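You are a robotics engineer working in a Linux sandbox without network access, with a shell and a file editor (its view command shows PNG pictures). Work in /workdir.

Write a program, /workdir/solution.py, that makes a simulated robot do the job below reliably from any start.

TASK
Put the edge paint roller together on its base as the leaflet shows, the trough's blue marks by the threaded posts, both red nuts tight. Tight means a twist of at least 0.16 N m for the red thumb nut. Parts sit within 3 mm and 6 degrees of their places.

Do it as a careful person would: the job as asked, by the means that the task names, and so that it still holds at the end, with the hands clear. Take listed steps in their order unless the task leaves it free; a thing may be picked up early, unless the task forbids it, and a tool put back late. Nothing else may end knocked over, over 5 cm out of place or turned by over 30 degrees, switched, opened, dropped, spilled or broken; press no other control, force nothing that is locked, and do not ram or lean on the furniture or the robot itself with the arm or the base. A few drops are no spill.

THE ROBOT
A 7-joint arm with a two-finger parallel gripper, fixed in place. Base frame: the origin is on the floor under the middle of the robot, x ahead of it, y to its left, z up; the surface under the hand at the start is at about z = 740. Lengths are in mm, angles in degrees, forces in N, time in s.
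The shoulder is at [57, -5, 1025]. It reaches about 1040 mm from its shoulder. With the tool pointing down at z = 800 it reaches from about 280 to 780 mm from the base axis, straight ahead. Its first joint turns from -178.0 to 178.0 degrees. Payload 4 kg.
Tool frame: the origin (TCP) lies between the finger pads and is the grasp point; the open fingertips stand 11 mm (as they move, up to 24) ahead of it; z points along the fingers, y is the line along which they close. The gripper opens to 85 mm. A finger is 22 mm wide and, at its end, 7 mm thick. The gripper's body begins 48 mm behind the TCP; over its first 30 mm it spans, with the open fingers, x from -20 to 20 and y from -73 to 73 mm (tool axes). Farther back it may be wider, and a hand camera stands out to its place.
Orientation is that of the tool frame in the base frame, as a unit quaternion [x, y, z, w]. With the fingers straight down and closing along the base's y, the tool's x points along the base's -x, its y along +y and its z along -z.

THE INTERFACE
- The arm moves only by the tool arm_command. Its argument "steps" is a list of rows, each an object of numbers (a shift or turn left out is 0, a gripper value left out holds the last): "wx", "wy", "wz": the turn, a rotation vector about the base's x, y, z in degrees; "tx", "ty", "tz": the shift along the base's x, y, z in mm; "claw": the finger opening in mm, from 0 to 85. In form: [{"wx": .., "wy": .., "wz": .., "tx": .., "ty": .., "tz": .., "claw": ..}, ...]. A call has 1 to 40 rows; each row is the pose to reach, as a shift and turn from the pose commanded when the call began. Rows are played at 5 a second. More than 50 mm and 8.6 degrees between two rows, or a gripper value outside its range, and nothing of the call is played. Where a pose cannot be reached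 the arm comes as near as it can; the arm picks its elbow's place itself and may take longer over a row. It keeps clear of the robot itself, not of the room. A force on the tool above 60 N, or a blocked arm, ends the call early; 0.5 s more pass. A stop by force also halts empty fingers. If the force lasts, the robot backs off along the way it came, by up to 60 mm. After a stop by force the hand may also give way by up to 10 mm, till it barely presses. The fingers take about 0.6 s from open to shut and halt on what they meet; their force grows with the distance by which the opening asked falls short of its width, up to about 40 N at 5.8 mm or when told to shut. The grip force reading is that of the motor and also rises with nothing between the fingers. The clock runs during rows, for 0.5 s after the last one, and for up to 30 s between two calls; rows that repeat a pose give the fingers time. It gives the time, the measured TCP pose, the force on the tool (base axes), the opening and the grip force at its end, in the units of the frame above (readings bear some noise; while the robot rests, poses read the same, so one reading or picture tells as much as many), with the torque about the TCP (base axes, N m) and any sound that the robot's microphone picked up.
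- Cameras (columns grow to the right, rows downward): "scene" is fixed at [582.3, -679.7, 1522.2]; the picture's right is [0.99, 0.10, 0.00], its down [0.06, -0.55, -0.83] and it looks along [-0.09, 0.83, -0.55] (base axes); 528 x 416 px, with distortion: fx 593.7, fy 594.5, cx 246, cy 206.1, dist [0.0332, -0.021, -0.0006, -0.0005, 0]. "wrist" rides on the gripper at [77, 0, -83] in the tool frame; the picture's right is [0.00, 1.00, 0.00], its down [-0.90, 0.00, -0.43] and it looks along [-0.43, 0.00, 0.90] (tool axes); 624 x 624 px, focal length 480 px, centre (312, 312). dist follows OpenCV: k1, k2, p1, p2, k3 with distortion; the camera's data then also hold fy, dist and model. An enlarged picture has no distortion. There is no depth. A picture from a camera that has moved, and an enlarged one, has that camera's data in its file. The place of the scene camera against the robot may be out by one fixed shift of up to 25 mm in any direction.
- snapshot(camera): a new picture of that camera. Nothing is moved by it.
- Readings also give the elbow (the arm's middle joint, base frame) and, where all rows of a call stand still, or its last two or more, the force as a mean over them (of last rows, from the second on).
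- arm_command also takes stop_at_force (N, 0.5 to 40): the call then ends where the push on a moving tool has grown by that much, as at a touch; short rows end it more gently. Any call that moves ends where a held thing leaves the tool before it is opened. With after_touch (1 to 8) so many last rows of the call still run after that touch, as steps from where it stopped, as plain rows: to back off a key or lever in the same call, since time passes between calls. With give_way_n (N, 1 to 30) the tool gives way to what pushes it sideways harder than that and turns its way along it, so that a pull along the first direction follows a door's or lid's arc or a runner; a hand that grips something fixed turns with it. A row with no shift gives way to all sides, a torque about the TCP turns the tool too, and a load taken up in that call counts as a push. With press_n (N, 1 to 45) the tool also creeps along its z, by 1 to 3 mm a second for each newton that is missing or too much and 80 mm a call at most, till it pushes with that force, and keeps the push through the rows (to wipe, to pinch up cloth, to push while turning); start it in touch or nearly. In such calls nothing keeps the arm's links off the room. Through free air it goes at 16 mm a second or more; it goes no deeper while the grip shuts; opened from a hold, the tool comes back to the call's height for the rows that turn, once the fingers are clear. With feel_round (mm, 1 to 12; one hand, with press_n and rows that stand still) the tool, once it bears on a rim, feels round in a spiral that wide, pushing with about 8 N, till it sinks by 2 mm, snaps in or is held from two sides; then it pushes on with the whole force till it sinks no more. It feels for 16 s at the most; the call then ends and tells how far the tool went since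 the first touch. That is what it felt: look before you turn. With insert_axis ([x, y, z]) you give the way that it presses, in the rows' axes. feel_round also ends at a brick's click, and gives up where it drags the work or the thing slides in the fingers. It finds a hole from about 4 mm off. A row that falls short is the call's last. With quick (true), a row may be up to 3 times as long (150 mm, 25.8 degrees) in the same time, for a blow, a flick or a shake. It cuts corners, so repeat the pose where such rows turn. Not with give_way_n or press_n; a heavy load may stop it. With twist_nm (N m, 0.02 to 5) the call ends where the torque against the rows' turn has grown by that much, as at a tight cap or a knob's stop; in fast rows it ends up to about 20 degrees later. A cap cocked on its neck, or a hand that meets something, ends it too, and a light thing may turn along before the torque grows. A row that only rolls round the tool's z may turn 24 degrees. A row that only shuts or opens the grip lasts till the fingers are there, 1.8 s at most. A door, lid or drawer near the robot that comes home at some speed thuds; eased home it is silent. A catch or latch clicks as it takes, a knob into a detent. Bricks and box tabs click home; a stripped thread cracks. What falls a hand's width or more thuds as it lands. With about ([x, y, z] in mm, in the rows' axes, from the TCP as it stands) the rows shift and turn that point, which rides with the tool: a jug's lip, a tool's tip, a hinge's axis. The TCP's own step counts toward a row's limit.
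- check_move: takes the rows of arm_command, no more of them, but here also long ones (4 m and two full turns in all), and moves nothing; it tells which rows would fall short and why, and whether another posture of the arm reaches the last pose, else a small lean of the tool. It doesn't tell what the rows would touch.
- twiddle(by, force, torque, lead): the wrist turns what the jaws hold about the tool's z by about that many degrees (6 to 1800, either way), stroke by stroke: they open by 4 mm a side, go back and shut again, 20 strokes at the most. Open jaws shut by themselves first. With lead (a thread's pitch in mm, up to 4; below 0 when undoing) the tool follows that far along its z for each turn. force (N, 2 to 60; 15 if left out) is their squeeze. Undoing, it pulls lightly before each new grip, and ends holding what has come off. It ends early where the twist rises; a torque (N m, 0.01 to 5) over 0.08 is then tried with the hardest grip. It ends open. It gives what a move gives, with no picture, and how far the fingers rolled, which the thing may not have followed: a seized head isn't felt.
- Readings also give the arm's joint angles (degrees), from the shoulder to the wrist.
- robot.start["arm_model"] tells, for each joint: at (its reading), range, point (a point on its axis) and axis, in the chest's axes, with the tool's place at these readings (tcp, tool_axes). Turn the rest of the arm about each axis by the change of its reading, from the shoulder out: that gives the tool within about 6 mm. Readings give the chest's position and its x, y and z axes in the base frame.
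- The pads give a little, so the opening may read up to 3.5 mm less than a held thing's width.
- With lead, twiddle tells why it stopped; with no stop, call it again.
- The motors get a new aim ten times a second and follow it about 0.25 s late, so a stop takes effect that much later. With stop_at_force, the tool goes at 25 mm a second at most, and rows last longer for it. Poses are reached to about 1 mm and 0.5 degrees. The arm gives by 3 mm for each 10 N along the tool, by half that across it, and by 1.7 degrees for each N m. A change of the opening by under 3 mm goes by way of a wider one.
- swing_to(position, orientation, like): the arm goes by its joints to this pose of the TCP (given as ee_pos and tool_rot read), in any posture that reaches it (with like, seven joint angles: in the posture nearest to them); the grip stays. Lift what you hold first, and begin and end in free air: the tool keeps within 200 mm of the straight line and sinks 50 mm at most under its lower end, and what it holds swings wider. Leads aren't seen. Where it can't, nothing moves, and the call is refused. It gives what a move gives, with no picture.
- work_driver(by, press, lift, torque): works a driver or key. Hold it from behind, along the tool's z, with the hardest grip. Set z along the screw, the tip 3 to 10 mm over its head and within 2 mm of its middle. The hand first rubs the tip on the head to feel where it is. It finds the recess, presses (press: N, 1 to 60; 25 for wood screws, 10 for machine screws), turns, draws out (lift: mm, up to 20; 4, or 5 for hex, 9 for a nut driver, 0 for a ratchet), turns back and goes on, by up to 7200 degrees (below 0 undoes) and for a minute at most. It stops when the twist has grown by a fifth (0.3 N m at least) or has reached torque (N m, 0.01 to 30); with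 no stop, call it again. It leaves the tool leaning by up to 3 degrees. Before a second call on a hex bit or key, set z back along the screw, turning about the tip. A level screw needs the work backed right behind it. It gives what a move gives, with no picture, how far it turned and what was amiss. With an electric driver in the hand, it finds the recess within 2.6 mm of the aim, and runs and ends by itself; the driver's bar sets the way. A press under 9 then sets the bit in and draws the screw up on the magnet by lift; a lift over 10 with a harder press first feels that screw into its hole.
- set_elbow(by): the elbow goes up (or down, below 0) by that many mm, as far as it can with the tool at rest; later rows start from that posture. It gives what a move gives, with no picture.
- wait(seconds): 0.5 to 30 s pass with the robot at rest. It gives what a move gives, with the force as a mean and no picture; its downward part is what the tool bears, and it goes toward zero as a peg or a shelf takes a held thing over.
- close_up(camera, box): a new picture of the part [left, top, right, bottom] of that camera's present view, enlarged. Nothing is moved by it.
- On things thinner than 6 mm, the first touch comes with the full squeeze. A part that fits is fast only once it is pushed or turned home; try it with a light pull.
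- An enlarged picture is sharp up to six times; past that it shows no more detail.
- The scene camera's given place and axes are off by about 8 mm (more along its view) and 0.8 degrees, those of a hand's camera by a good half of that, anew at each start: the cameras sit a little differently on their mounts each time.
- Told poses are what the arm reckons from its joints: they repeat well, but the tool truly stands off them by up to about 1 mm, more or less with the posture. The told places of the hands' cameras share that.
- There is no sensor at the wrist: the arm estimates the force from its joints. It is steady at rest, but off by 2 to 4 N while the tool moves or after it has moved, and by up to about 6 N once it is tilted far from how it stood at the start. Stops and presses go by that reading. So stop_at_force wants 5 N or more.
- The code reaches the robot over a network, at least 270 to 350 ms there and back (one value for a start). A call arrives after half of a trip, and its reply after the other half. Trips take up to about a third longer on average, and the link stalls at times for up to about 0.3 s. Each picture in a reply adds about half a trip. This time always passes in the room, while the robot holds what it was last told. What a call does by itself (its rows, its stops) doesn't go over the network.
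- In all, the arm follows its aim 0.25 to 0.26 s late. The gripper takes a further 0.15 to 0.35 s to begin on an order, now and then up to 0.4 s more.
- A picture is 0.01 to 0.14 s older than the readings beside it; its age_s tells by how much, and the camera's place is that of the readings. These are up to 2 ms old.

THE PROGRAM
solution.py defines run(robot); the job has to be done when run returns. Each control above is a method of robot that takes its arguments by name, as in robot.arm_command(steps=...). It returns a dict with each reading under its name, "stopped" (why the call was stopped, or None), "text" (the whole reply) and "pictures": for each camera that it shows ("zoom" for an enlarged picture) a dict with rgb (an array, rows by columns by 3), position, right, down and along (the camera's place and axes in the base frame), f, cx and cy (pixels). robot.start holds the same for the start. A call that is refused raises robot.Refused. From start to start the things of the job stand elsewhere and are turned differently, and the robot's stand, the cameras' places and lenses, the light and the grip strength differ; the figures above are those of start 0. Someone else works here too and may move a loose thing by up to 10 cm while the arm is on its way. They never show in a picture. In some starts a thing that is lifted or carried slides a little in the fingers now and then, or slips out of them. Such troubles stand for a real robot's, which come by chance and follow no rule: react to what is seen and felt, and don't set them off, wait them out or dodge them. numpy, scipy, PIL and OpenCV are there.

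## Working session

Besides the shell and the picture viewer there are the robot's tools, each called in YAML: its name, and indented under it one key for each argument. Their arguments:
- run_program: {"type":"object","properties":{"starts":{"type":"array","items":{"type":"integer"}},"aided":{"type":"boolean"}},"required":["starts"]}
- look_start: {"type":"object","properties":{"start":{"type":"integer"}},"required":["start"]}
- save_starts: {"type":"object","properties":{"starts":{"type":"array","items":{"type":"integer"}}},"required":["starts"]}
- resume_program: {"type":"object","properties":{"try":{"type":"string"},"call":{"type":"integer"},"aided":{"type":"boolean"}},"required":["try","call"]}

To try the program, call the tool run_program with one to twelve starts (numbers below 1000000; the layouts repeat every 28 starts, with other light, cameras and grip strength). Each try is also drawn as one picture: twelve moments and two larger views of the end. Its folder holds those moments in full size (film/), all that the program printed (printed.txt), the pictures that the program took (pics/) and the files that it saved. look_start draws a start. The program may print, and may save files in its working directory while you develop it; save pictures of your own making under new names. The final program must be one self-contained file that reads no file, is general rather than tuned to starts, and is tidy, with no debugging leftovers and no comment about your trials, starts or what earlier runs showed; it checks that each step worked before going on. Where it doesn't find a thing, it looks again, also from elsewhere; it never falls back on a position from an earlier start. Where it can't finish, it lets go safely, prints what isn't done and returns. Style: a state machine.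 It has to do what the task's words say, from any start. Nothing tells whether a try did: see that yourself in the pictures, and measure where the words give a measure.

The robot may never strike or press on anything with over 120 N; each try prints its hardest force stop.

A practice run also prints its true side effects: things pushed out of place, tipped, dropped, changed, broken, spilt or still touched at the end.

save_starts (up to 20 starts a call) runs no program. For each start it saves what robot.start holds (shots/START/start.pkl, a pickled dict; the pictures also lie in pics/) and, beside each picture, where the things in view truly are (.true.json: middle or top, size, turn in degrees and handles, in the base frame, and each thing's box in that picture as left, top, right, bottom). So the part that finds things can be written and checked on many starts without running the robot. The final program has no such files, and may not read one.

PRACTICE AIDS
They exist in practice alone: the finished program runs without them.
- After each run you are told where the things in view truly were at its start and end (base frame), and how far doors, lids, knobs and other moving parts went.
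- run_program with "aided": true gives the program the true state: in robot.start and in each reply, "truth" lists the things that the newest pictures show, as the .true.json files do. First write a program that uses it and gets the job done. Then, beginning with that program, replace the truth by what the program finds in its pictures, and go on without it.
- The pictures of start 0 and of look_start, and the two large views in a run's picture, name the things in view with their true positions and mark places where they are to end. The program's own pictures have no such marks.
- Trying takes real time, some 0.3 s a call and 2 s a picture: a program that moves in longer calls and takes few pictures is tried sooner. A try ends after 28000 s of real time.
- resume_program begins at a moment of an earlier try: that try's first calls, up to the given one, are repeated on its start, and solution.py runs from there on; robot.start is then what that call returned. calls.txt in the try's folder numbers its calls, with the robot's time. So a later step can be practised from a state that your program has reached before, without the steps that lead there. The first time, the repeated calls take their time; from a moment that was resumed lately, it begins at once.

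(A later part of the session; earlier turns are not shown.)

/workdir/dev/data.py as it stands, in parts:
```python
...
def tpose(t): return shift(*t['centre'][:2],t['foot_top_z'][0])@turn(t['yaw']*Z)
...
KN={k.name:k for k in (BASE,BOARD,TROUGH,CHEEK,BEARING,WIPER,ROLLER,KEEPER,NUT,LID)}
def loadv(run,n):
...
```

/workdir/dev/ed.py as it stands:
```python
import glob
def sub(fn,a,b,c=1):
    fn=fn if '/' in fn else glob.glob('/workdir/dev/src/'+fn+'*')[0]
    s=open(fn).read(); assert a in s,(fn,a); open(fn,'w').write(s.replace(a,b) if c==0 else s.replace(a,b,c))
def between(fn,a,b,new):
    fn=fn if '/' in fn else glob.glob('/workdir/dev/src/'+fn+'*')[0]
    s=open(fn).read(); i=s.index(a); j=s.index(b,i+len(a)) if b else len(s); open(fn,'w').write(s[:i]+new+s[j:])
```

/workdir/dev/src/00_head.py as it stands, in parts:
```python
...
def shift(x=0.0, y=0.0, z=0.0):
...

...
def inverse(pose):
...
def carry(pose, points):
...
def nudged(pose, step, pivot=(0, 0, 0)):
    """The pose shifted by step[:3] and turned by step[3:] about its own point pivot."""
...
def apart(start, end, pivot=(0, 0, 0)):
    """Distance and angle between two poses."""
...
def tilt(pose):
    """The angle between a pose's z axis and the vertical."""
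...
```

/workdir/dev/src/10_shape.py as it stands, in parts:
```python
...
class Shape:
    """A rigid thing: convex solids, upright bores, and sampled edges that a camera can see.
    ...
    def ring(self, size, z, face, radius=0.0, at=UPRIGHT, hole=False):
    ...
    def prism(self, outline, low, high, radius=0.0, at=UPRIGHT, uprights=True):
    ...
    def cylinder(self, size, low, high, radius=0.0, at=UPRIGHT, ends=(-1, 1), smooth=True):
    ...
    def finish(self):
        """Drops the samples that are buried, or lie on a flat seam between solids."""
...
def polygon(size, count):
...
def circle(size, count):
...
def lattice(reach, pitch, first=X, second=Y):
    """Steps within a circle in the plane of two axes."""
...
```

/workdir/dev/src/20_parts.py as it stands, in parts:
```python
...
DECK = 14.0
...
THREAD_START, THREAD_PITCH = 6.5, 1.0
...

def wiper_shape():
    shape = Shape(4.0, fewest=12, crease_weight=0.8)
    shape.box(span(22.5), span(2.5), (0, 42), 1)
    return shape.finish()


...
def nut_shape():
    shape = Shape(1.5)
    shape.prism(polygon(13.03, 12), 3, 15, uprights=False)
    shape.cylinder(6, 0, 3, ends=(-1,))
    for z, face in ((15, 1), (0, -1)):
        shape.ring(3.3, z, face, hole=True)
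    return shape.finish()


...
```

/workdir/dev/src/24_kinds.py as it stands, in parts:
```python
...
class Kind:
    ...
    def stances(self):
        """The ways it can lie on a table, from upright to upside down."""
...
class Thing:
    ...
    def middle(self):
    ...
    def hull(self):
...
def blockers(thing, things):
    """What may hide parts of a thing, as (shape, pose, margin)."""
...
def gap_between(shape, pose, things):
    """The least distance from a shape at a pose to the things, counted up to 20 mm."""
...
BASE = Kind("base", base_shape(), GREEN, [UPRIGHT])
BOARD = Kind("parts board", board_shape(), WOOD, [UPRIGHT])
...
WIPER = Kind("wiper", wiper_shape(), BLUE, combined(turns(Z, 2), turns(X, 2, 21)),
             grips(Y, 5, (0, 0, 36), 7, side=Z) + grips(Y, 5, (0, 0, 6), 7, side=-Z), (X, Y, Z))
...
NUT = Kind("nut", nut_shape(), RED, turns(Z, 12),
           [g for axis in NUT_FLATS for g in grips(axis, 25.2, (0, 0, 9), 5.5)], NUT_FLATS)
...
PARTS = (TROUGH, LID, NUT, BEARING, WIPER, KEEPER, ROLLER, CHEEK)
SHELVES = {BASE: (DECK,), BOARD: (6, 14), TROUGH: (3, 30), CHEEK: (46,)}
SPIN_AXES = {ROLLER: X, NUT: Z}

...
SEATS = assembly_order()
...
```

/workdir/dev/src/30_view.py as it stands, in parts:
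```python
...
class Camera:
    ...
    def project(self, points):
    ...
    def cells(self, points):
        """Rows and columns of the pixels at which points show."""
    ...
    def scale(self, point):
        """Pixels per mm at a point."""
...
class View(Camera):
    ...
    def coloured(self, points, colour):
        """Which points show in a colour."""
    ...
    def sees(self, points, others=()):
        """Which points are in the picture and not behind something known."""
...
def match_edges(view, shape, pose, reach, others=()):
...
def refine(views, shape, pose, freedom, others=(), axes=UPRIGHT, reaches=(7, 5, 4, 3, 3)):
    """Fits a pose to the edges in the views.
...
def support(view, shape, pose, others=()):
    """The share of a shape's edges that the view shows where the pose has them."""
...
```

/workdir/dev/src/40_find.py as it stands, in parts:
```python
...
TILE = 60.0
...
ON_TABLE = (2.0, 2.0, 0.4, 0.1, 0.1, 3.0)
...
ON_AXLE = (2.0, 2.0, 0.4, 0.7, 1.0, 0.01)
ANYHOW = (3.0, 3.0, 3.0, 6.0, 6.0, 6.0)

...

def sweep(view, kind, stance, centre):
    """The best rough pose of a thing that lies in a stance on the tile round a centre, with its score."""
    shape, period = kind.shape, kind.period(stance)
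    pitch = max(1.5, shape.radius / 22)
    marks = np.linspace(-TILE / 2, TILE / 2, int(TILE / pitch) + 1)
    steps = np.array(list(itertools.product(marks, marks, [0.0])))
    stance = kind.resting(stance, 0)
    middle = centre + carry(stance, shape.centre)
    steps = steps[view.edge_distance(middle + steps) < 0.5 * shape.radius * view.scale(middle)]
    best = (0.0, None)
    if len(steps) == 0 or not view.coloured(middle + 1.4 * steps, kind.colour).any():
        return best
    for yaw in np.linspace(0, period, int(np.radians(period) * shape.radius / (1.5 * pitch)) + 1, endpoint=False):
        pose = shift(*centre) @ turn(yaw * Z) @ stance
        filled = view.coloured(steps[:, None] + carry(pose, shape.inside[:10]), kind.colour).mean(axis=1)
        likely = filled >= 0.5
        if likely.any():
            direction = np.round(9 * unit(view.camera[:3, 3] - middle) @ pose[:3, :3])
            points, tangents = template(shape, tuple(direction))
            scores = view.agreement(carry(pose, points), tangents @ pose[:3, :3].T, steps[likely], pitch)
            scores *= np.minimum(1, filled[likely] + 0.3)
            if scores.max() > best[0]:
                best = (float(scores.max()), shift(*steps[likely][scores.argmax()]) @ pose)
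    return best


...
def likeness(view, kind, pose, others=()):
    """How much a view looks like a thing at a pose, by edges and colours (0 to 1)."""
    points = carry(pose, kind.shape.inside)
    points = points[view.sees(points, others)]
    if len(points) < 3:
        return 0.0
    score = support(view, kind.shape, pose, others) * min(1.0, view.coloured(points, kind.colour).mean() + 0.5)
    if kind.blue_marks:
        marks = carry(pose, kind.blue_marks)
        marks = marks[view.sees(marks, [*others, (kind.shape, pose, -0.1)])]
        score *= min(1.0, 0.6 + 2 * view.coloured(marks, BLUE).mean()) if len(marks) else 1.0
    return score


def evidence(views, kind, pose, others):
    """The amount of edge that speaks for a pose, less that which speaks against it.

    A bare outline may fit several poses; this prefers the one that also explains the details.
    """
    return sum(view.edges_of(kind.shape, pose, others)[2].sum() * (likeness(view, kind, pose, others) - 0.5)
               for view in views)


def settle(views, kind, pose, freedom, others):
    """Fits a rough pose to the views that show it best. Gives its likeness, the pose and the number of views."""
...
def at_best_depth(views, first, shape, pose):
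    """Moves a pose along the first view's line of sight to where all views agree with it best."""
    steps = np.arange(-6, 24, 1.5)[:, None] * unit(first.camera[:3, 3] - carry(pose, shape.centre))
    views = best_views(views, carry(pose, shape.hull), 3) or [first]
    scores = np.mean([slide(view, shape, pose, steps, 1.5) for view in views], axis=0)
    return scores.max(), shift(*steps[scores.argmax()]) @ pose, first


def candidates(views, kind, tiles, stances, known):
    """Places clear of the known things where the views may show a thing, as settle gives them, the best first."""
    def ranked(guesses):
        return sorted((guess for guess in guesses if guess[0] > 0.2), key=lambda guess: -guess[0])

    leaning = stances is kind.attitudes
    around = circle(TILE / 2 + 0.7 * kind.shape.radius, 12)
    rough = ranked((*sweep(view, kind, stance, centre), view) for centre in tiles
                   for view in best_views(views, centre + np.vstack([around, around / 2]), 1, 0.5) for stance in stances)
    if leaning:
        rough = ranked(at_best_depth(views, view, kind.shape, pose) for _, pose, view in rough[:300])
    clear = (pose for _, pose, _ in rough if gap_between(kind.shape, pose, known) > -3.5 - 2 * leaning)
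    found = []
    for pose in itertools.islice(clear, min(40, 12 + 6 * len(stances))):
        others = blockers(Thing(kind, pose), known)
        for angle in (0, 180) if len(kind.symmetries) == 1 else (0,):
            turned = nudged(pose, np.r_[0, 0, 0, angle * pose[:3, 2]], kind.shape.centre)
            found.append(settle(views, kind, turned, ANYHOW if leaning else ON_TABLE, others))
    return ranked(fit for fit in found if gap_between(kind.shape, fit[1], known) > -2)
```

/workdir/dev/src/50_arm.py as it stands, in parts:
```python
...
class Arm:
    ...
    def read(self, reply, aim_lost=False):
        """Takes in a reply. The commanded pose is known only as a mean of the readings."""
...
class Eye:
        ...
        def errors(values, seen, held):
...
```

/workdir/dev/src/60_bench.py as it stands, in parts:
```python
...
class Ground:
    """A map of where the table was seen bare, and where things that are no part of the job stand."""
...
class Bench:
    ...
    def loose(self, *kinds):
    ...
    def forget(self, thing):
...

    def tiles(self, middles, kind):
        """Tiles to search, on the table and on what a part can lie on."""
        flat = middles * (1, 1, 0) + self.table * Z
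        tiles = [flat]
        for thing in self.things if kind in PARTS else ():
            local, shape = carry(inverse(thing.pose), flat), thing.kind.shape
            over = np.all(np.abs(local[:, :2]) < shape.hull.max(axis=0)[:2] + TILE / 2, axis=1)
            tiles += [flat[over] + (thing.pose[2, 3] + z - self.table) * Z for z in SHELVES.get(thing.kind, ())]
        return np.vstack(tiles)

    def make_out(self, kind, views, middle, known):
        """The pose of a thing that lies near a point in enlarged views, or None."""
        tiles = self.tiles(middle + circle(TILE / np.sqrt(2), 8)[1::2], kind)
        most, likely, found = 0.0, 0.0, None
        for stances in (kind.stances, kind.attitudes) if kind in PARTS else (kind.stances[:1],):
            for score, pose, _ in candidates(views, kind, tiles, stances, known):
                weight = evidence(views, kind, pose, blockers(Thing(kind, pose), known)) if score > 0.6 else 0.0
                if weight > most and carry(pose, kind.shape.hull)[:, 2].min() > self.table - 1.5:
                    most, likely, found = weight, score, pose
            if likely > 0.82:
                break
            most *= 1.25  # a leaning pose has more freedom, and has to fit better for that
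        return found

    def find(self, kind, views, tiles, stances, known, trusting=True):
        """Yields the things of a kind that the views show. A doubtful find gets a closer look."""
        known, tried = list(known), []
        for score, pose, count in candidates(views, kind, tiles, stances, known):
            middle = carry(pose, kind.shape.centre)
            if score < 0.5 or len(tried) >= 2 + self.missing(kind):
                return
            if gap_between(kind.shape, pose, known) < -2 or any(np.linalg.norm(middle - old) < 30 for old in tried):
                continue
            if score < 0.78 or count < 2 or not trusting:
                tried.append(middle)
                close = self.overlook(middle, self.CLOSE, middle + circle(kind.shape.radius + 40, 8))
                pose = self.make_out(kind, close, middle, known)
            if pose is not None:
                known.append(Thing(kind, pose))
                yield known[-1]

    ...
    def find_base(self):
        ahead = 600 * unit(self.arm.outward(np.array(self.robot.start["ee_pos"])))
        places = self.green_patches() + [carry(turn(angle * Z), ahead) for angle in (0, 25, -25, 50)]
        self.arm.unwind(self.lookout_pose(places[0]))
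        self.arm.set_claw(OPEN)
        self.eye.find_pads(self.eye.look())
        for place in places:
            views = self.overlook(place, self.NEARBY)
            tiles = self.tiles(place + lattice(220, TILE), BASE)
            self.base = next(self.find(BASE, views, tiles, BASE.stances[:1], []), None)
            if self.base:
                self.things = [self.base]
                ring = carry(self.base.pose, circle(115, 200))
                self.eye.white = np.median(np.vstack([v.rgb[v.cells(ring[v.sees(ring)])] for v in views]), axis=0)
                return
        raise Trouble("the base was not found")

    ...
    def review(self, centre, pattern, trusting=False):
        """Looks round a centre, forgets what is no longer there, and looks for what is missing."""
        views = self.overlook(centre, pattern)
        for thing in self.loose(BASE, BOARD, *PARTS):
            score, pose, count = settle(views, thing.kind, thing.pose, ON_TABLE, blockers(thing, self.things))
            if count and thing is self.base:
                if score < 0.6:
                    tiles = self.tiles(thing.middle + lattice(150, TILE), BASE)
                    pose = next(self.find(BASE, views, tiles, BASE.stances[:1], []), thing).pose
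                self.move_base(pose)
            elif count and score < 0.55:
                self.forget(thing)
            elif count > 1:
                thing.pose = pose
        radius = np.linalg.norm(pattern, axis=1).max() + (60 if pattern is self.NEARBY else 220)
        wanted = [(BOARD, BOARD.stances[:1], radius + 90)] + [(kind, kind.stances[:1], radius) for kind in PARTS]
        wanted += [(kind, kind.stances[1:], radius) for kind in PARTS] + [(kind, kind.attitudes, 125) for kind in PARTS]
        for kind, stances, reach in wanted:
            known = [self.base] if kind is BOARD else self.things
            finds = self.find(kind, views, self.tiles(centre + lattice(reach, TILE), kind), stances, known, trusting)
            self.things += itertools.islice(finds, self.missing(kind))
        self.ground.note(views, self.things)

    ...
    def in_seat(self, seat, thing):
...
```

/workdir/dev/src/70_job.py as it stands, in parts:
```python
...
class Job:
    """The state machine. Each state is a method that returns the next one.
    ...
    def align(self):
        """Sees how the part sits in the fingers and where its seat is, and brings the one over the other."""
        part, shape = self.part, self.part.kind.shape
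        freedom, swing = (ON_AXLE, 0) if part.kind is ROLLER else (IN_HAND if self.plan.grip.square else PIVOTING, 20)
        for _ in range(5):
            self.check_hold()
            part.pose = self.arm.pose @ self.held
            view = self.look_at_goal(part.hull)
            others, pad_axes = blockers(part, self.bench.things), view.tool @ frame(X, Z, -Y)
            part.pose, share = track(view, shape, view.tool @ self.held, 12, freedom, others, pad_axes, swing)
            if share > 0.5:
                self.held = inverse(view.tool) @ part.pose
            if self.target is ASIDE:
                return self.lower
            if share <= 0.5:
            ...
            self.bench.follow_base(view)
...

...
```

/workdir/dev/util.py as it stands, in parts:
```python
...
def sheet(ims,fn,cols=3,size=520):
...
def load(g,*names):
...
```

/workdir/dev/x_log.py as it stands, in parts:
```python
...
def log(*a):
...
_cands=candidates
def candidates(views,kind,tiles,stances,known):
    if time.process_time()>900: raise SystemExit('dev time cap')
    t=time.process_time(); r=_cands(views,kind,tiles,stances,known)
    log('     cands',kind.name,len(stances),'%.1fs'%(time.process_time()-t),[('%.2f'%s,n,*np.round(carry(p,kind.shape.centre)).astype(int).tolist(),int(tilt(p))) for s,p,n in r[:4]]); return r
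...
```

View /workdir/dev/o.png

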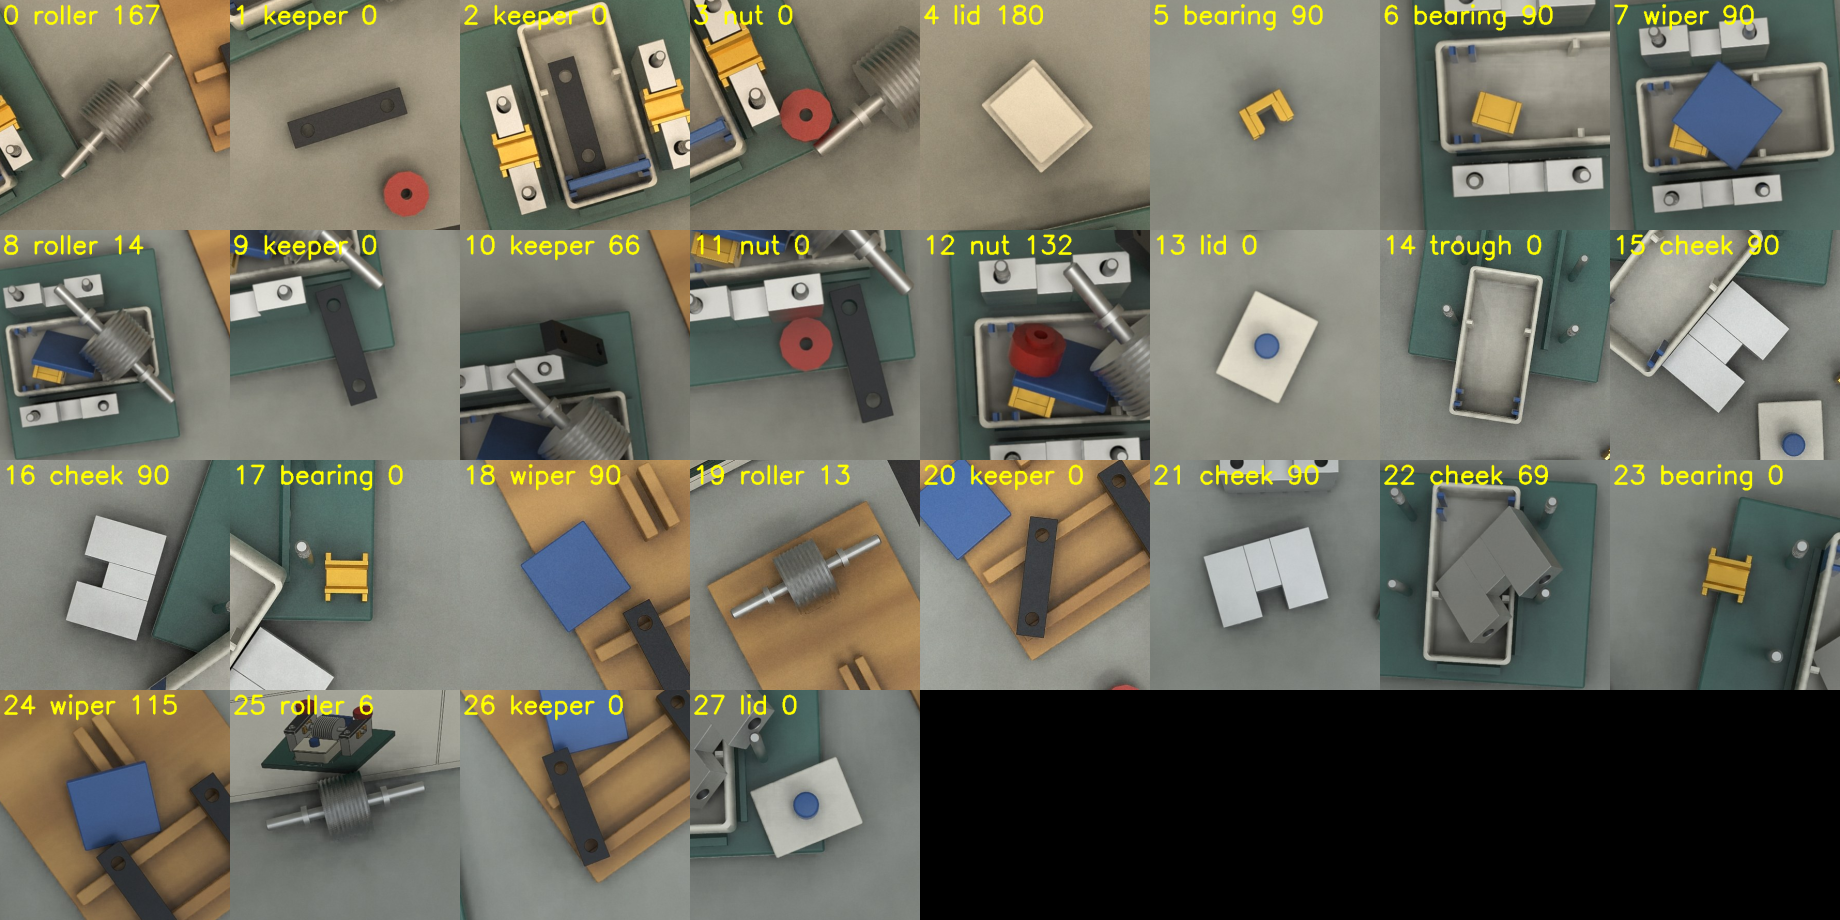

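```bash
cd /workdir/dev; python3 - <<'E'
from ed import *
sub('40',"def sweep(view, kind, stance, centre):","def sweep(view, kind, stance, centre, pitch):")
sub('40',"    pitch = max(1.5, shape.radius / 22)\n","")
sub('40',"""    rough = ranked((*sweep(view, kind, stance, centre), view) for centre in tiles
""","""    pitch = max(2.2, kind.shape.radius / 12) if leaning else max(1.5, kind.shape.radius / 22)
    rough = ranked((*sweep(view, kind, stance, centre, pitch), view) for centre in tiles
""")
sub('40',"direction = np.round(9 * unit","direction = np.round(7 * unit")
sub('40',"np.arange(-6, 24, 1.5)","np.arange(-15, 18, 1.5)")
between('60',"    def tiles(self","    def make_out",'''    def tiles(self, middles, kind, stances):
        """Tiles to search, on the table and on what a part can lie on. For a leaning part, rough heights will do."""
        flat = middles * (1, 1, 0) + self.table * Z
        tiles, shelves = ([flat + 6 * Z], {BASE: (32,)}) if stances is kind.attitudes else ([flat], SHELVES)
        for thing in self.things if kind in PARTS else ():
            local, shape = carry(inverse(thing.pose), flat), thing.kind.shape
            over = np.all(np.abs(local[:, :2]) < shape.hull.max(axis=0)[:2] + TILE / 2, axis=1)
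            tiles += [flat[over] + (thing.pose[2, 3] + z - self.table) * Z for z in shelves.get(thing.kind, ())]
        return np.vstack(tiles)

    def candidates(self, kind, views, middles, stances, known):
        """Where the views may show a thing: on the tiles round the middles, or in a seat that it fell into."""
        seats = [self.base.pose @ seat.pose @ shift(z=z) for seat in SEATS if seat.kind is kind
                 for z in ((0, THREAD_START) if kind is NUT else (0,))]
        return candidates(views, kind, self.tiles(middles, kind, stances), stances, known, seats)

''')
sub('60',"        tiles = self.tiles(middle + circle(TILE / np.sqrt(2), 8)[1::2], kind)\n","")
sub('60',"in candidates(views, kind, tiles, stances, known):\n                weight","in self.candidates(kind, views, middle[None], stances, known):\n                weight")
sub('60',"def find(self, kind, views, tiles,","def find(self, kind, views, middles,")
sub('60',"in candidates(views, kind, tiles, stances, known):\n            middle","in self.candidates(kind, views, middles, stances, known):\n            middle")
sub('60',"""            tiles = self.tiles(place + lattice(220, TILE), BASE)
            self.base = next(self.find(BASE, views, tiles,""","""            self.base = next(self.find(BASE, views, place + lattice(220, TILE),""")
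sub('60',"""                    tiles = self.tiles(thing.middle + lattice(150, TILE), BASE)
                    pose = next(self.find(BASE, views, tiles,""","""                    middles = thing.middle + lattice(150, TILE)
                    pose = next(self.find(BASE, views, middles,""")
sub('60',"self.tiles(centre + lattice(reach, TILE), kind), stances","centre + lattice(reach, TILE), stances")
sub('40',"def candidates(views, kind, tiles, stances, known):","def candidates(views, kind, tiles, stances, known, hints):")
sub('40',"    for pose in itertools.islice(clear, min(40, 12 + 6 * len(stances))):","    for pose in [*hints, *itertools.islice(clear, min(40, 12 + 6 * len(stances)))]:")
sub('/workdir/dev/x_log.py',"def candidates(views,kind,tiles,stances,known):","def candidates(views,kind,tiles,stances,known,*a):")
sub('/workdir/dev/x_log.py',"_cands(views,kind,tiles,stances,known)","_cands(views,kind,tiles,stances,known,*a)")
E
cat > t_heap.py <<'E'
from data import *
H=[(os.path.basename(os.path.dirname(f)),h) for f in sorted(glob.glob('/workdir/runs/029*/heap.pkl')) for h in pickle.load(open(f,'rb'))]
def case(i):
    run,h=H[i]; kind=KN[h['kind']]; n=h['n0']
    near=[loadv(run,k) for k in range(n+1,n+4)]; d=near[0][1]; near=[v for v,_ in near]; close=[loadv(run,k)[0] for k in range(n+5,n+9)]
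    class R: start=pickle.load(open(f'/workdir/runs/{run}/start.pkl','rb'))
    j=Job(R); b=j.bench; b.table=d['table']; b.things=d['things']; b.base=b.things[0]
    s=pickle.load(open(sorted(glob.glob(f'/workdir/runs/029_start10/s0*.pkl'))[0] if run.endswith('t2') else sorted(glob.glob(f'/workdir/runs/{run}/s0*.pkl'))[0],'rb')); b.ground=Ground(np.zeros(3)); vars(b.ground).update(s['ground'])
    for seat in SEATS:
        for t in b.loose(seat.kind):
            if b.in_seat(seat,t): b.fitted[seat]=t
    return j,kind,near,close,h
if __name__=='__main__':
  for i in (eval(sys.argv[1])):
    j,kind,near,close,h=case(i); b=j.bench; c=np.array(h['truth']['centre']); o=[]; mid=None
    for st,r in ((kind.stances[:1],180),(kind.stances[1:],180),(kind.attitudes,125)):
        t=time.process_time(); cs=b.candidates(kind,near,h['mid']+lattice(r,TILE),st,b.things)
        good=[(s,p) for s,p,_ in cs if np.linalg.norm(carry(p,kind.shape.centre)-c)<20]; bad=[s for s,p,_ in cs if np.linalg.norm(carry(p,kind.shape.centre)-c)>=20]
        o.append('%.2f/%.2f %.0fs'%(good[0][0] if good else 0,max(bad,default=0),time.process_time()-t))
        if good and good[0][0]>=.5: mid=carry(good[0][1],kind.shape.centre); break
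    t=time.process_time(); p=b.make_out(kind,close,c+(7,-6,0) if mid is None else mid,b.things)
    if p is not None: pickle.dump(p,open('/workdir/tmp/heap%d.pkl'%i,'wb'))
    print(i,kind.name,h['truth']['tilt'],'d%.0f'%np.linalg.norm((c-h['mid'])[:2]),o,'MISS' if mid is None else '','->',None if p is None else '%.1fmm tilt %.0f like %.2f'%(np.linalg.norm(carry(p,kind.shape.centre)-c),tilt(p),np.mean([likeness(v,kind,p,blockers(Thing(kind,p),b.things)) for v in close])),'%.0fs'%(time.process_time()-t),flush=True)
E
export OMP_NUM_THREADS=1; (timeout 550 python3 t_heap.py 'range(0,28,2)' > /tmp/a.txt 2>&1 & timeout 550 python3 t_heap.py 'range(1,28,2)' > /tmp/b.txt 2>&1; wait); sort -n /tmp/a.txt /tmp/b.txt
```

```text
0 roller 167 d74 ['0.64/0.54 5s']  -> 1.4mm tilt 0 like 0.87 0s
1 keeper 0 d118 ['0.00/0.50 4s', '0.00/0.62 4s', '0.00/0.80 20s'] MISS -> None 5s
2 keeper 0 d19 ['0.95/0.64 4s']  -> 1.3mm tilt 0 like 0.91 2s
3 nut 0 d1 ['0.87/1.00 1s']  -> 1.0mm tilt 0 like 0.78 1s
4 lid 180 d67 ['0.38/0.39 6s', '0.88/0.63 24s']  -> 0.8mm tilt 180 like 0.85 1s
5 bearing 90 d93 ['0.38/0.23 1s', '0.88/0.84 1s']  -> 2.0mm tilt 96 like 0.61 7s
6 bearing 90 d40 ['0.42/0.46 2s', '0.64/0.87 6s']  -> 1.4mm tilt 90 like 0.67 12s
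7 wiper 90 d17 ['0.42/0.55 2s', '0.43/0.42 2s', '0.82/0.51 14s']  -> None 8s
8 roller 14 d24 ['0.43/0.40 4s', '0.00/0.27 0s', '0.54/0.41 6s']  -> None 2s
9 keeper 0 d31 ['0.87/0.43 4s']  -> 0.4mm tilt 0 like 0.79 1s
10 keeper 66 d32 ['0.32/0.88 4s', '0.00/0.62 3s', '0.00/0.91 25s'] MISS -> 0.8mm tilt 66 like 0.82 8s
11 nut 0 d1 ['0.80/0.28 1s']  -> 0.8mm tilt 0 like 0.69 5s
12 nut 132 d17 ['0.60/0.92 1s']  -> 2.3mm tilt 48 like 0.70 5s
13 lid 0 d118 ['0.99/0.38 6s']  -> 0.9mm tilt 0 like 0.85 1s
14 trough 0 d0 ['0.63/0.25 7s']  -> 3.5mm tilt 0 like 0.68 24s
15 cheek 90 d98 ['0.33/0.64 4s', '0.89/0.72 16s']  -> 0.3mm tilt 90 like 0.82 1s
16 cheek 90 d33 ['0.00/0.50 4s', '0.81/0.78 13s']  -> 0.9mm tilt 90 like 0.85 1s
17 bearing 0 d1 ['0.95/0.00 1s']  -> 0.8mm tilt 0 like 0.89 1s
18 wiper 90 d46 ['0.00/0.43 2s', '0.53/0.27 1s']  -> None 5s
19 roller 13 d1 ['0.70/0.53 3s']  -> 0.5mm tilt 0 like 0.89 1s
20 keeper 0 d1 ['0.96/0.48 4s']  -> 0.7mm tilt 0 like 0.97 1s
21 cheek 90 d22 ['0.00/0.36 3s', '0.84/0.74 12s']  -> 0.9mm tilt 90 like 0.82 1s
22 cheek 69 d26 ['0.00/0.36 5s', '0.57/0.71 19s']  -> 1.2mm tilt 68 like 0.86 15s
23 bearing 0 d1 ['0.88/0.00 1s']  -> 1.3mm tilt 0 like 0.81 1s
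24 wiper 115 d31 ['0.53/0.48 2s']  -> 1.0mm tilt 65 like 0.79 5s
25 roller 6 d166 ['0.76/0.47 4s']  -> 0.8mm tilt 0 like 0.81 1s
26 keeper 0 d1 ['0.93/0.31 4s']  -> 0.6mm tilt 0 like 0.95 1s
27 lid 0 d24 ['0.99/0.37 6s']  -> 0.2mm tilt 0 like 0.95 2s
```

```bash
cd /workdir/dev; python3 - <<'E'
from ed import *
sub('20','''def wiper_shape():
    shape = Shape(4.0, fewest=12, crease_weight=0.8)
''','''def wiper_shape(edge_on=False):
    """Seen edge on, as in the fingers, only its short edges tell where it is: they then count for more."""
    shape = Shape(4.0, fewest=12, crease_weight=0.8) if edge_on else Shape(2.0)
''')
sub('24',"SPIN_AXES =","HELD_SHAPES = {WIPER: wiper_shape(edge_on=True)}\nSPIN_AXES =")
sub('70',"        part, shape = self.part, self.part.kind.shape\n        freedom","        part, shape = self.part, HELD_SHAPES.get(self.target.kind, self.part.kind.shape)\n        freedom")
E
cat > t_ov.py <<'E'
from t_heap import *
def overlay(v,shape,pose,others,size=None):
    im=v.rgb.copy(); m=match_edges(v,shape,pose,3,others)
    if m is None: return im
    px=v.project(carry(pose,m.points)); ok=(np.abs(m.errors(pose))<1.5)&(m.clear>0)
    c=px.mean(0); r=max(np.ptp(px,axis=0).max()*.7,40); k=size/(2*r); im=cv2.warpAffine(im,np.array([[k,0,k*(r-c[0])],[0,k,k*(r-c[1])]]),(size,size),flags=cv2.INTER_CUBIC)
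    for p,o in zip((px-c+r)*k,ok): cv2.circle(im,tuple(np.round(p*16).astype(int).tolist()),18,(0,255,0) if o else (255,0,255),-1,cv2.LINE_AA,4)
    return im
if __name__=='__main__':
  ims=[]
  for i in eval(sys.argv[1]):
    j,kind,near,close,h=case(i); b=j.bench; c=np.array(h['truth']['centre'])
    st=kind.attitudes if i in eval(sys.argv[2]) else kind.stances
    cs=b.candidates(kind,close,c[None]+(7,-6,0),st,b.things)
    print(i,c,[('%.2f'%s,int(evidence(close,kind,p,blockers(Thing(kind,p),b.things))),int(tilt(p)),(carry(p,kind.shape.centre)-c).round().tolist()) for s,p,_ in cs[:12:3]])
    for v in close[:3]: ims.append(overlay(v,kind.shape,cs[0][1],blockers(Thing(kind,cs[0][1]),b.things),300) if cs else v.rgb)
  util.sheet(ims,'o.png',6,300)
E
python3 t_ov.py '[1,5,6,12,14,11]' '[12,14]'
```

```text
1 [420. 237. 744.] []
5 [415. 450. 750.] [('0.60', 54, 90, [0.0, 1.0, 0.0]), ('0.28', -231, 0, [1.0, 3.0, -2.0])]
6 [526. 372. 770.] [('0.81', 161, 89, [1.0, 1.0, -0.0]), ('0.39', -116, 89, [-7.0, -3.0, 24.0]), ('0.33', -77, 179, [-1.0, 1.0, -8.0]), ('0.30', -152, 0, [3.0, 2.0, -8.0])]
12 [543. 384. 784.] [('0.85', 60, 47, [-2.0, -0.0, -2.0]), ('0.69', 52, 47, [-2.0, -1.0, -2.0]), ('0.61', 39, 132, [0.0, 0.0, -0.0]), ('0.60', 18, 132, [1.0, 0.0, -1.0])]
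14 [459. 317. 775.] [('1.00', 207, 179, [-0.0, -0.0, 0.0]), ('0.66', 47, 176, [-1.0, 1.0, 0.0]), ('0.52', -33, 160, [-1.0, 2.0, 0.0]), ('0.45', -43, 160, [-0.0, 1.0, -1.0])]
11 [511. 310. 761.] [('0.81', 54, 0, [1.0, 0.0, 0.0])]
```

View /workdir/dev/o.png

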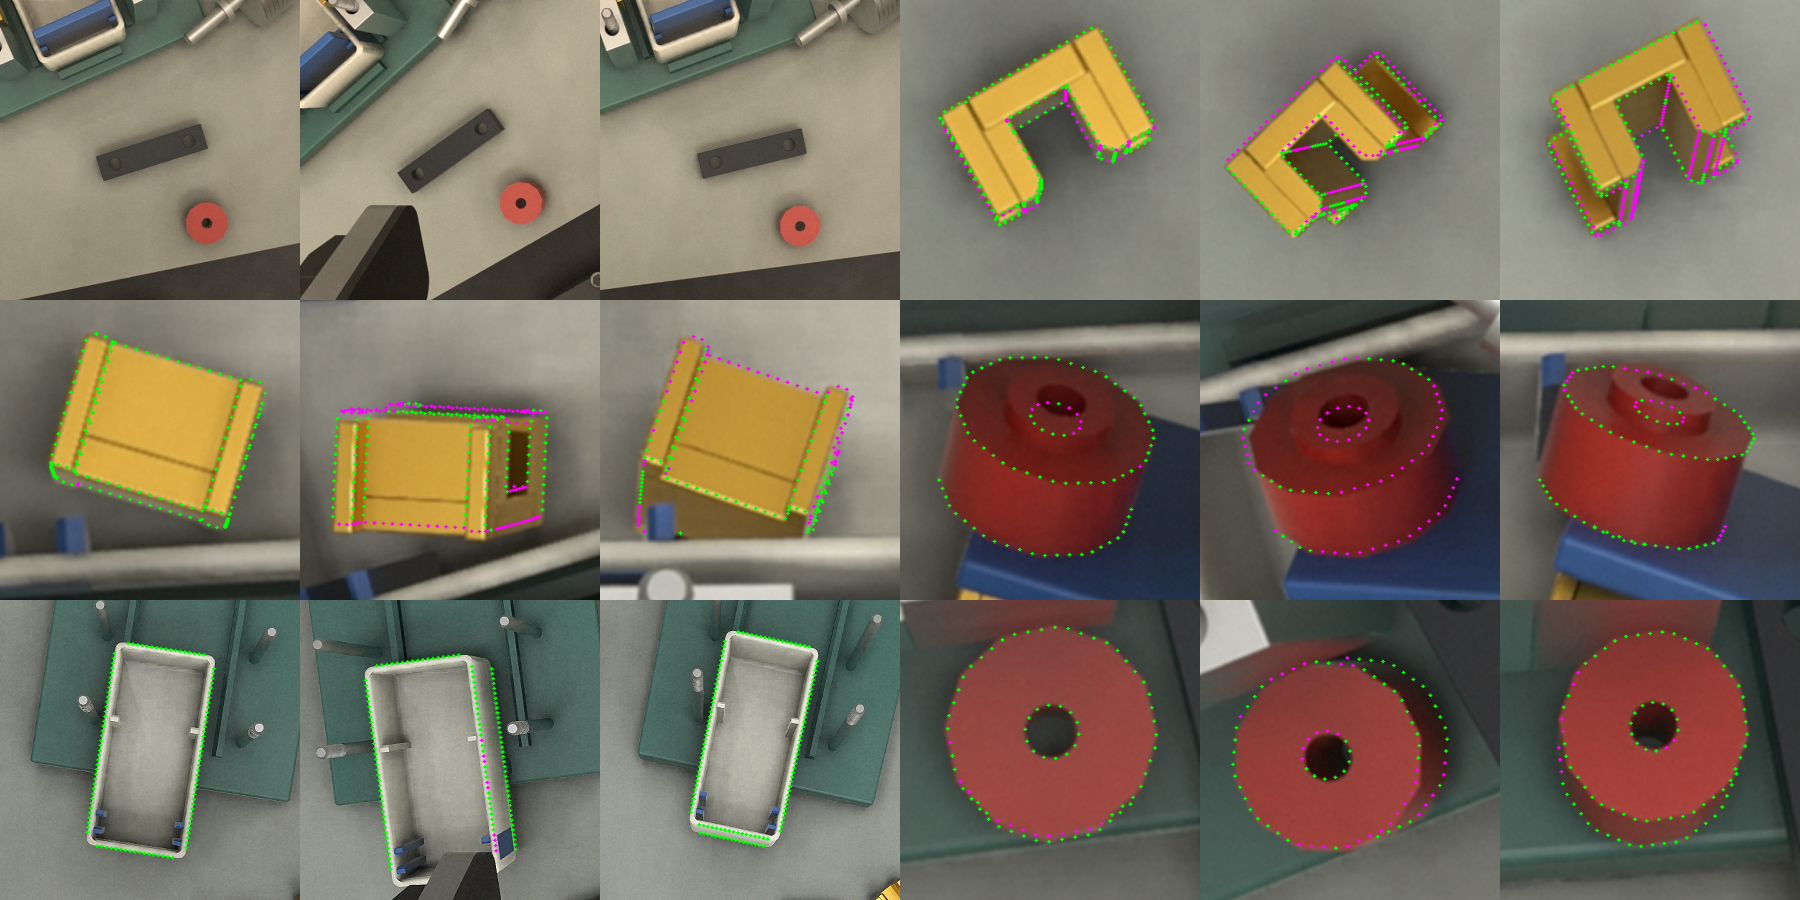

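```bash
cd /workdir/dev; cat > t_col2.py <<'E'
from t_heap import *
R=collections.defaultdict(list)
def add(v,t,others,tag):
    P=carry(t.pose,t.kind.shape.inside); P=P[v.sees(P,others)]
    if len(P)<10: return
    light=np.log(cv2.GaussianBlur(v.rgb,(0,0),.8)[v.cells(P)]/v.white+.05); R[t.kind.name].append(np.r_[np.median(light@np.array([[1,0,0],[-1,-1,1],[0,1,0]]),axis=0),v.coloured(P,t.kind.colour).mean()])
for run in [os.path.basename(r) for r in glob.glob('/workdir/runs/02[359]*')]:
    for n in range(14,60,2):
        try: v,d=loadv(run,n)
        except: continue
        if d.get('white') is None: continue
        for t in d['things'] if d['held'] is None else []: add(v,t,blockers(t,d['things']),run)
for i in range(28):
    j,kind,near,close,h=case(i)
    p=pickle.load(open('/workdir/tmp/heap%d.pkl'%i,'rb')) if os.path.exists('/workdir/tmp/heap%d.pkl'%i) else tpose(h['truth']) if h['truth']['tilt']==0 else None
    if p is not None:
        for v in close: add(v,Thing(kind,p),blockers(Thing(kind,p),j.bench.things),i)
        if i==1: print(R['keeper'][-1])
for k,a in R.items(): a=np.array(a); print(k,len(a),np.percentile(a,2,axis=0),np.percentile(a,98,axis=0)[:3],KN[k].colour)
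j,kind,near,close,h=case(12); b=j.bench
p=[p for s,p,_ in b.candidates(NUT,close,np.array([h['truth']['centre']]),NUT.attitudes,b.things) if tilt(p)>120][0]
for r in (6,6.5,7,7.5):
  for hh in (2.5,3,3.5):
    shape = Shape(1.5); shape.prism(polygon(13.03, 12), 3, 15, uprights=False); shape.cylinder(r, 3-hh, 3, ends=(-1,)); shape.ring(3.3,15,1,hole=True); shape.ring(3.3,3-hh,-1,hole=True); shape.finish()
    print(r,hh,np.array([refine([v],shape,p,ANYHOW)[1] for v in close]),end='; ')
E
python3 t_col2.py
```

```text
[-0.01  0.08 -0.78  1.  ]
base 78 [-0.33 -0.03 -0.54  0.69] [-0.17  0.   -0.11] ((-0.8, -0.11), (-0.2, 0.14), (-1.6, 0.3))
parts board 49 [ 0.24 -0.44 -0.42  0.83] [ 0.3  -0.31 -0.01] ((0.13, 0.45), (-0.62, -0.18), (-1.2, 0.3))
wiper 55 [-0.37  0.04 -1.02  0.28] [ 0.11  0.48 -0.2 ] ((-0.9, 0.05), (0.16, 1.5), (-2.5, 0.3))
trough 80 [-0.01 -0.05 -0.52  0.75] [ 0.03 -0.    0.19] ((-0.14, 0.17), (-0.2, 0.14), (-1.0, 1.5))
bearing 84 [ 0.01 -0.96 -0.82  0.25] [ 0.32 -0.24  0.39] ((0.03, 0.6), (-2.0, -0.48), (-2.5, 0.7))
cheek 105 [-0.15 -0.04 -0.61  0.26] [0.02 0.05 0.46] ((-0.14, 0.17), (-0.2, 0.14), (-1.0, 1.5))
lid 46 [-0.02 -0.02  0.09  0.65] [0.03 0.01 0.46] ((-0.14, 0.17), (-0.2, 0.14), (-1.0, 1.5))
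nut 50 [-0.   -0.09 -1.25  0.  ] [ 1.07  0.01 -0.06] ((0.42, 2.0), (-0.3, 0.2), (-2.5, 0.3))
keeper 82 [-0.05 -0.04 -1.42  0.77] [ 0.03  0.1  -0.65] ((-0.15, 0.15), (-0.15, 0.2), (-3.5, -0.5))
roller 46 [-0.03 -0.03 -0.48  0.6 ] [ 0.05  0.03 -0.05] ((-0.14, 0.17), (-0.2, 0.14), (-1.0, 1.5))
6 2.5 [0.73 0.7  0.68 0.7 ]; 6 3 [0.76 0.74 0.76 0.76]; 6 3.5 [0.74 0.73 0.78 0.71]; 6.5 2.5 [0.75 0.76 0.74 0.73]; 6.5 3 [0.78 0.73 0.91 0.78]; 6.5 3.5 [0.76 0.81 0.83 0.76]; 7 2.5 [0.82 0.94 0.75 0.77]; 7 3 [0.93 0.95 0.98 0.9 ]; 7 3.5 [0.89 0.93 0.82 0.9 ]; 7.5 2.5 [0.72 0.76 0.76 0.66]; 7.5 3 [0.75 0.74 0.93 0.81]; 7.5 3.5 [0.77 0.73 0.81 0.8 ]; 
```

```bash
cd /workdir/dev; python3 - <<'E'
from ed import *
sub('20',"shape.cylinder(6, 0, 3, ends=(-1,))","shape.cylinder(7, 0, 3, ends=(-1,))")
sub('24',"BASE: (DECK,), BOARD","BASE: (DECK, 20), BOARD")
sub('40',"ANYHOW =","VIEW_SLACK = (0.1, 0.1, 0.1, 0.001, 0.001, 0.001)\nANYHOW =")
sub('40','''    score = support(view, kind.shape, pose, others) * min(''','''    shifted, _ = refine([view], kind.shape, pose, VIEW_SLACK, others, reaches=(int(2 + min(4, view.scale(points[0]))), 3))
    pose = shifted if apart(pose, shifted)[0] < 1.3 else pose
    score = support(view, kind.shape, pose, others) * min(''')
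between('40',"    found = []\n    for pose in [*hints",None,'''    found = fitted([*hints, *itertools.islice(clear, min(40, 12 + 6 * len(stances)))])
    flipped = [nudged(pose, np.r_[0, 0, 0, 180 * axis], kind.shape.centre) for _, pose, _ in found[:4]
               for axis in pose[:3, :3].T if leaning or abs(axis[2]) > 0.99]
    return ranked(found + fitted(flipped))


''')
sub('40','''    leaning = stances is kind.attitudes
''','''    def fitted(poses):
        fits = (settle(views, kind, pose, ANYHOW if leaning else ON_TABLE, blockers(Thing(kind, pose), known)) for pose in poses)
        return ranked(fit for fit in fits if gap_between(kind.shape, fit[1], known) > -2)

    leaning = stances is kind.attitudes
''')
E
python3 - <<'E'
import re
s=open('/workdir/dev/t_heap.py').read()
s=s.replace("    return j,kind,near,close,h","    if i==1: b.forget(min(b.loose(NUT),key=lambda t:t.middle[0]))\n    return j,kind,near,close,h")
open('/workdir/dev/t_heap.py','w').write(s)
E
export OMP_NUM_THREADS=1; (timeout 570 python3 t_heap.py 'range(0,28,2)' > /tmp/a.txt 2>&1 & timeout 570 python3 t_heap.py 'range(1,28,2)' > /tmp/b.txt 2>&1; wait); sort -n /tmp/a.txt /tmp/b.txt | tr -d "'"
```

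```text
0 roller 167 d74 [0.67/0.57 6s]  -> 1.4mm tilt 0 like 0.86 1s
1 keeper 0 d118 [0.96/0.50 4s]  -> 1.1mm tilt 0 like 0.96 1s
2 keeper 0 d19 [0.95/0.64 5s]  -> 1.3mm tilt 0 like 0.90 3s
3 nut 0 d1 [0.87/1.00 1s]  -> 1.0mm tilt 0 like 0.86 2s
4 lid 180 d67 [0.38/0.39 7s, 0.88/0.62 27s]  -> 0.8mm tilt 180 like 0.85 2s
5 bearing 90 d93 [0.38/0.23 1s, 0.88/0.85 2s]  -> 1.1mm tilt 90 like 0.75 9s
6 bearing 90 d40 [0.47/0.46 2s, 0.72/0.86 7s]  -> 1.6mm tilt 90 like 0.83 16s
7 wiper 90 d17 [0.00/0.56 3s, 0.54/0.58 3s]  -> None 10s
8 roller 14 d24 [0.45/0.42 5s, 0.00/0.27 0s, 0.53/0.40 7s]  -> None 4s
9 keeper 0 d31 [0.89/0.44 5s]  -> 0.4mm tilt 0 like 0.91 2s
10 keeper 66 d32 [0.32/0.88 4s, 0.00/0.70 4s, 0.00/0.91 24s] MISS -> 0.5mm tilt 114 like 0.89 10s
11 nut 0 d1 [0.80/0.28 1s]  -> 0.8mm tilt 0 like 0.80 2s
12 nut 132 d17 [0.60/0.91 2s]  -> 0.6mm tilt 132 like 0.88 8s
13 lid 0 d118 [0.99/0.38 7s]  -> 1.0mm tilt 0 like 0.95 1s
14 trough 0 d0 [0.91/0.30 7s]  -> 0.6mm tilt 180 like 1.00 3s
15 cheek 90 d98 [0.33/0.65 5s, 0.89/0.72 18s]  -> 0.3mm tilt 90 like 0.84 1s
16 cheek 90 d33 [0.00/0.50 4s, 0.82/0.79 15s]  -> 0.9mm tilt 90 like 0.94 1s
17 bearing 0 d1 [0.97/0.00 1s]  -> 0.8mm tilt 0 like 0.92 2s
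18 wiper 90 d46 [0.42/0.60 2s, 0.64/0.50 2s]  -> 1.4mm tilt 88 like 0.89 7s
19 roller 13 d1 [0.71/0.53 4s]  -> 0.5mm tilt 0 like 0.90 1s
20 keeper 0 d1 [0.96/0.48 4s]  -> 0.7mm tilt 0 like 0.99 1s
21 cheek 90 d22 [0.00/0.36 4s, 0.85/0.75 13s]  -> 0.9mm tilt 90 like 0.90 1s
22 cheek 69 d26 [0.00/0.39 6s, 0.57/0.71 23s]  -> 1.3mm tilt 68 like 0.94 20s
23 bearing 0 d1 [0.91/0.00 1s]  -> 1.3mm tilt 0 like 0.90 2s
24 wiper 115 d31 [0.47/0.40 3s, 0.40/0.24 2s, 0.99/0.57 11s]  -> 0.9mm tilt 65 like 0.94 8s
25 roller 6 d166 [0.76/0.46 5s]  -> 0.8mm tilt 0 like 0.82 0s
26 keeper 0 d1 [0.93/0.31 4s]  -> 0.6mm tilt 0 like 0.96 1s
27 lid 0 d24 [1.00/0.37 7s]  -> 0.2mm tilt 0 like 0.96 3s
```

```bash
cd /workdir/dev; sed -i 's/(likeness(view, kind, pose, others) - 0.5)/(likeness(view, kind, pose, others) - 0.35)/' src/40_find.py; grep -c '0.35)' src/40_find.py; OMP_NUM_THREADS=1 python3 t_ov.py '[7,8,14,5]' '[7,8]'
```

```text
1
7 [548. 363. 786.] [('0.43', -3, 1, [11.0, 19.0, -4.0]), ('0.43', -5, 178, [11.0, 19.0, -4.0]), ('0.43', 14, 90, [0.0, 10.0, 17.0]), ('0.41', 16, 35, [-7.0, -1.0, 17.0])]
8 [566. 339. 796.] [('0.45', 115, 15, [1.0, -1.0, -3.0]), ('0.44', 102, 16, [2.0, -1.0, -3.0]), ('0.39', -13, 108, [4.0, -10.0, 16.0]), ('0.25', -93, 179, [-25.0, 30.0, -6.0])]
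14 [459. 317. 775.] [('0.92', 628, 0, [-0.0, -0.0, 1.0]), ('0.73', 133, 179, [-1.0, -0.0, -5.0]), ('0.45', -51, 89, [-18.0, -10.0, 38.0]), ('0.40', -37, 89, [-18.0, -10.0, 38.0])]
5 [415. 450. 750.] [('0.75', 349, 90, [0.0, 1.0, 0.0]), ('0.50', 97, 90, [-1.0, 1.0, 1.0]), ('0.33', -36, 0, [1.0, 3.0, -3.0])]
```

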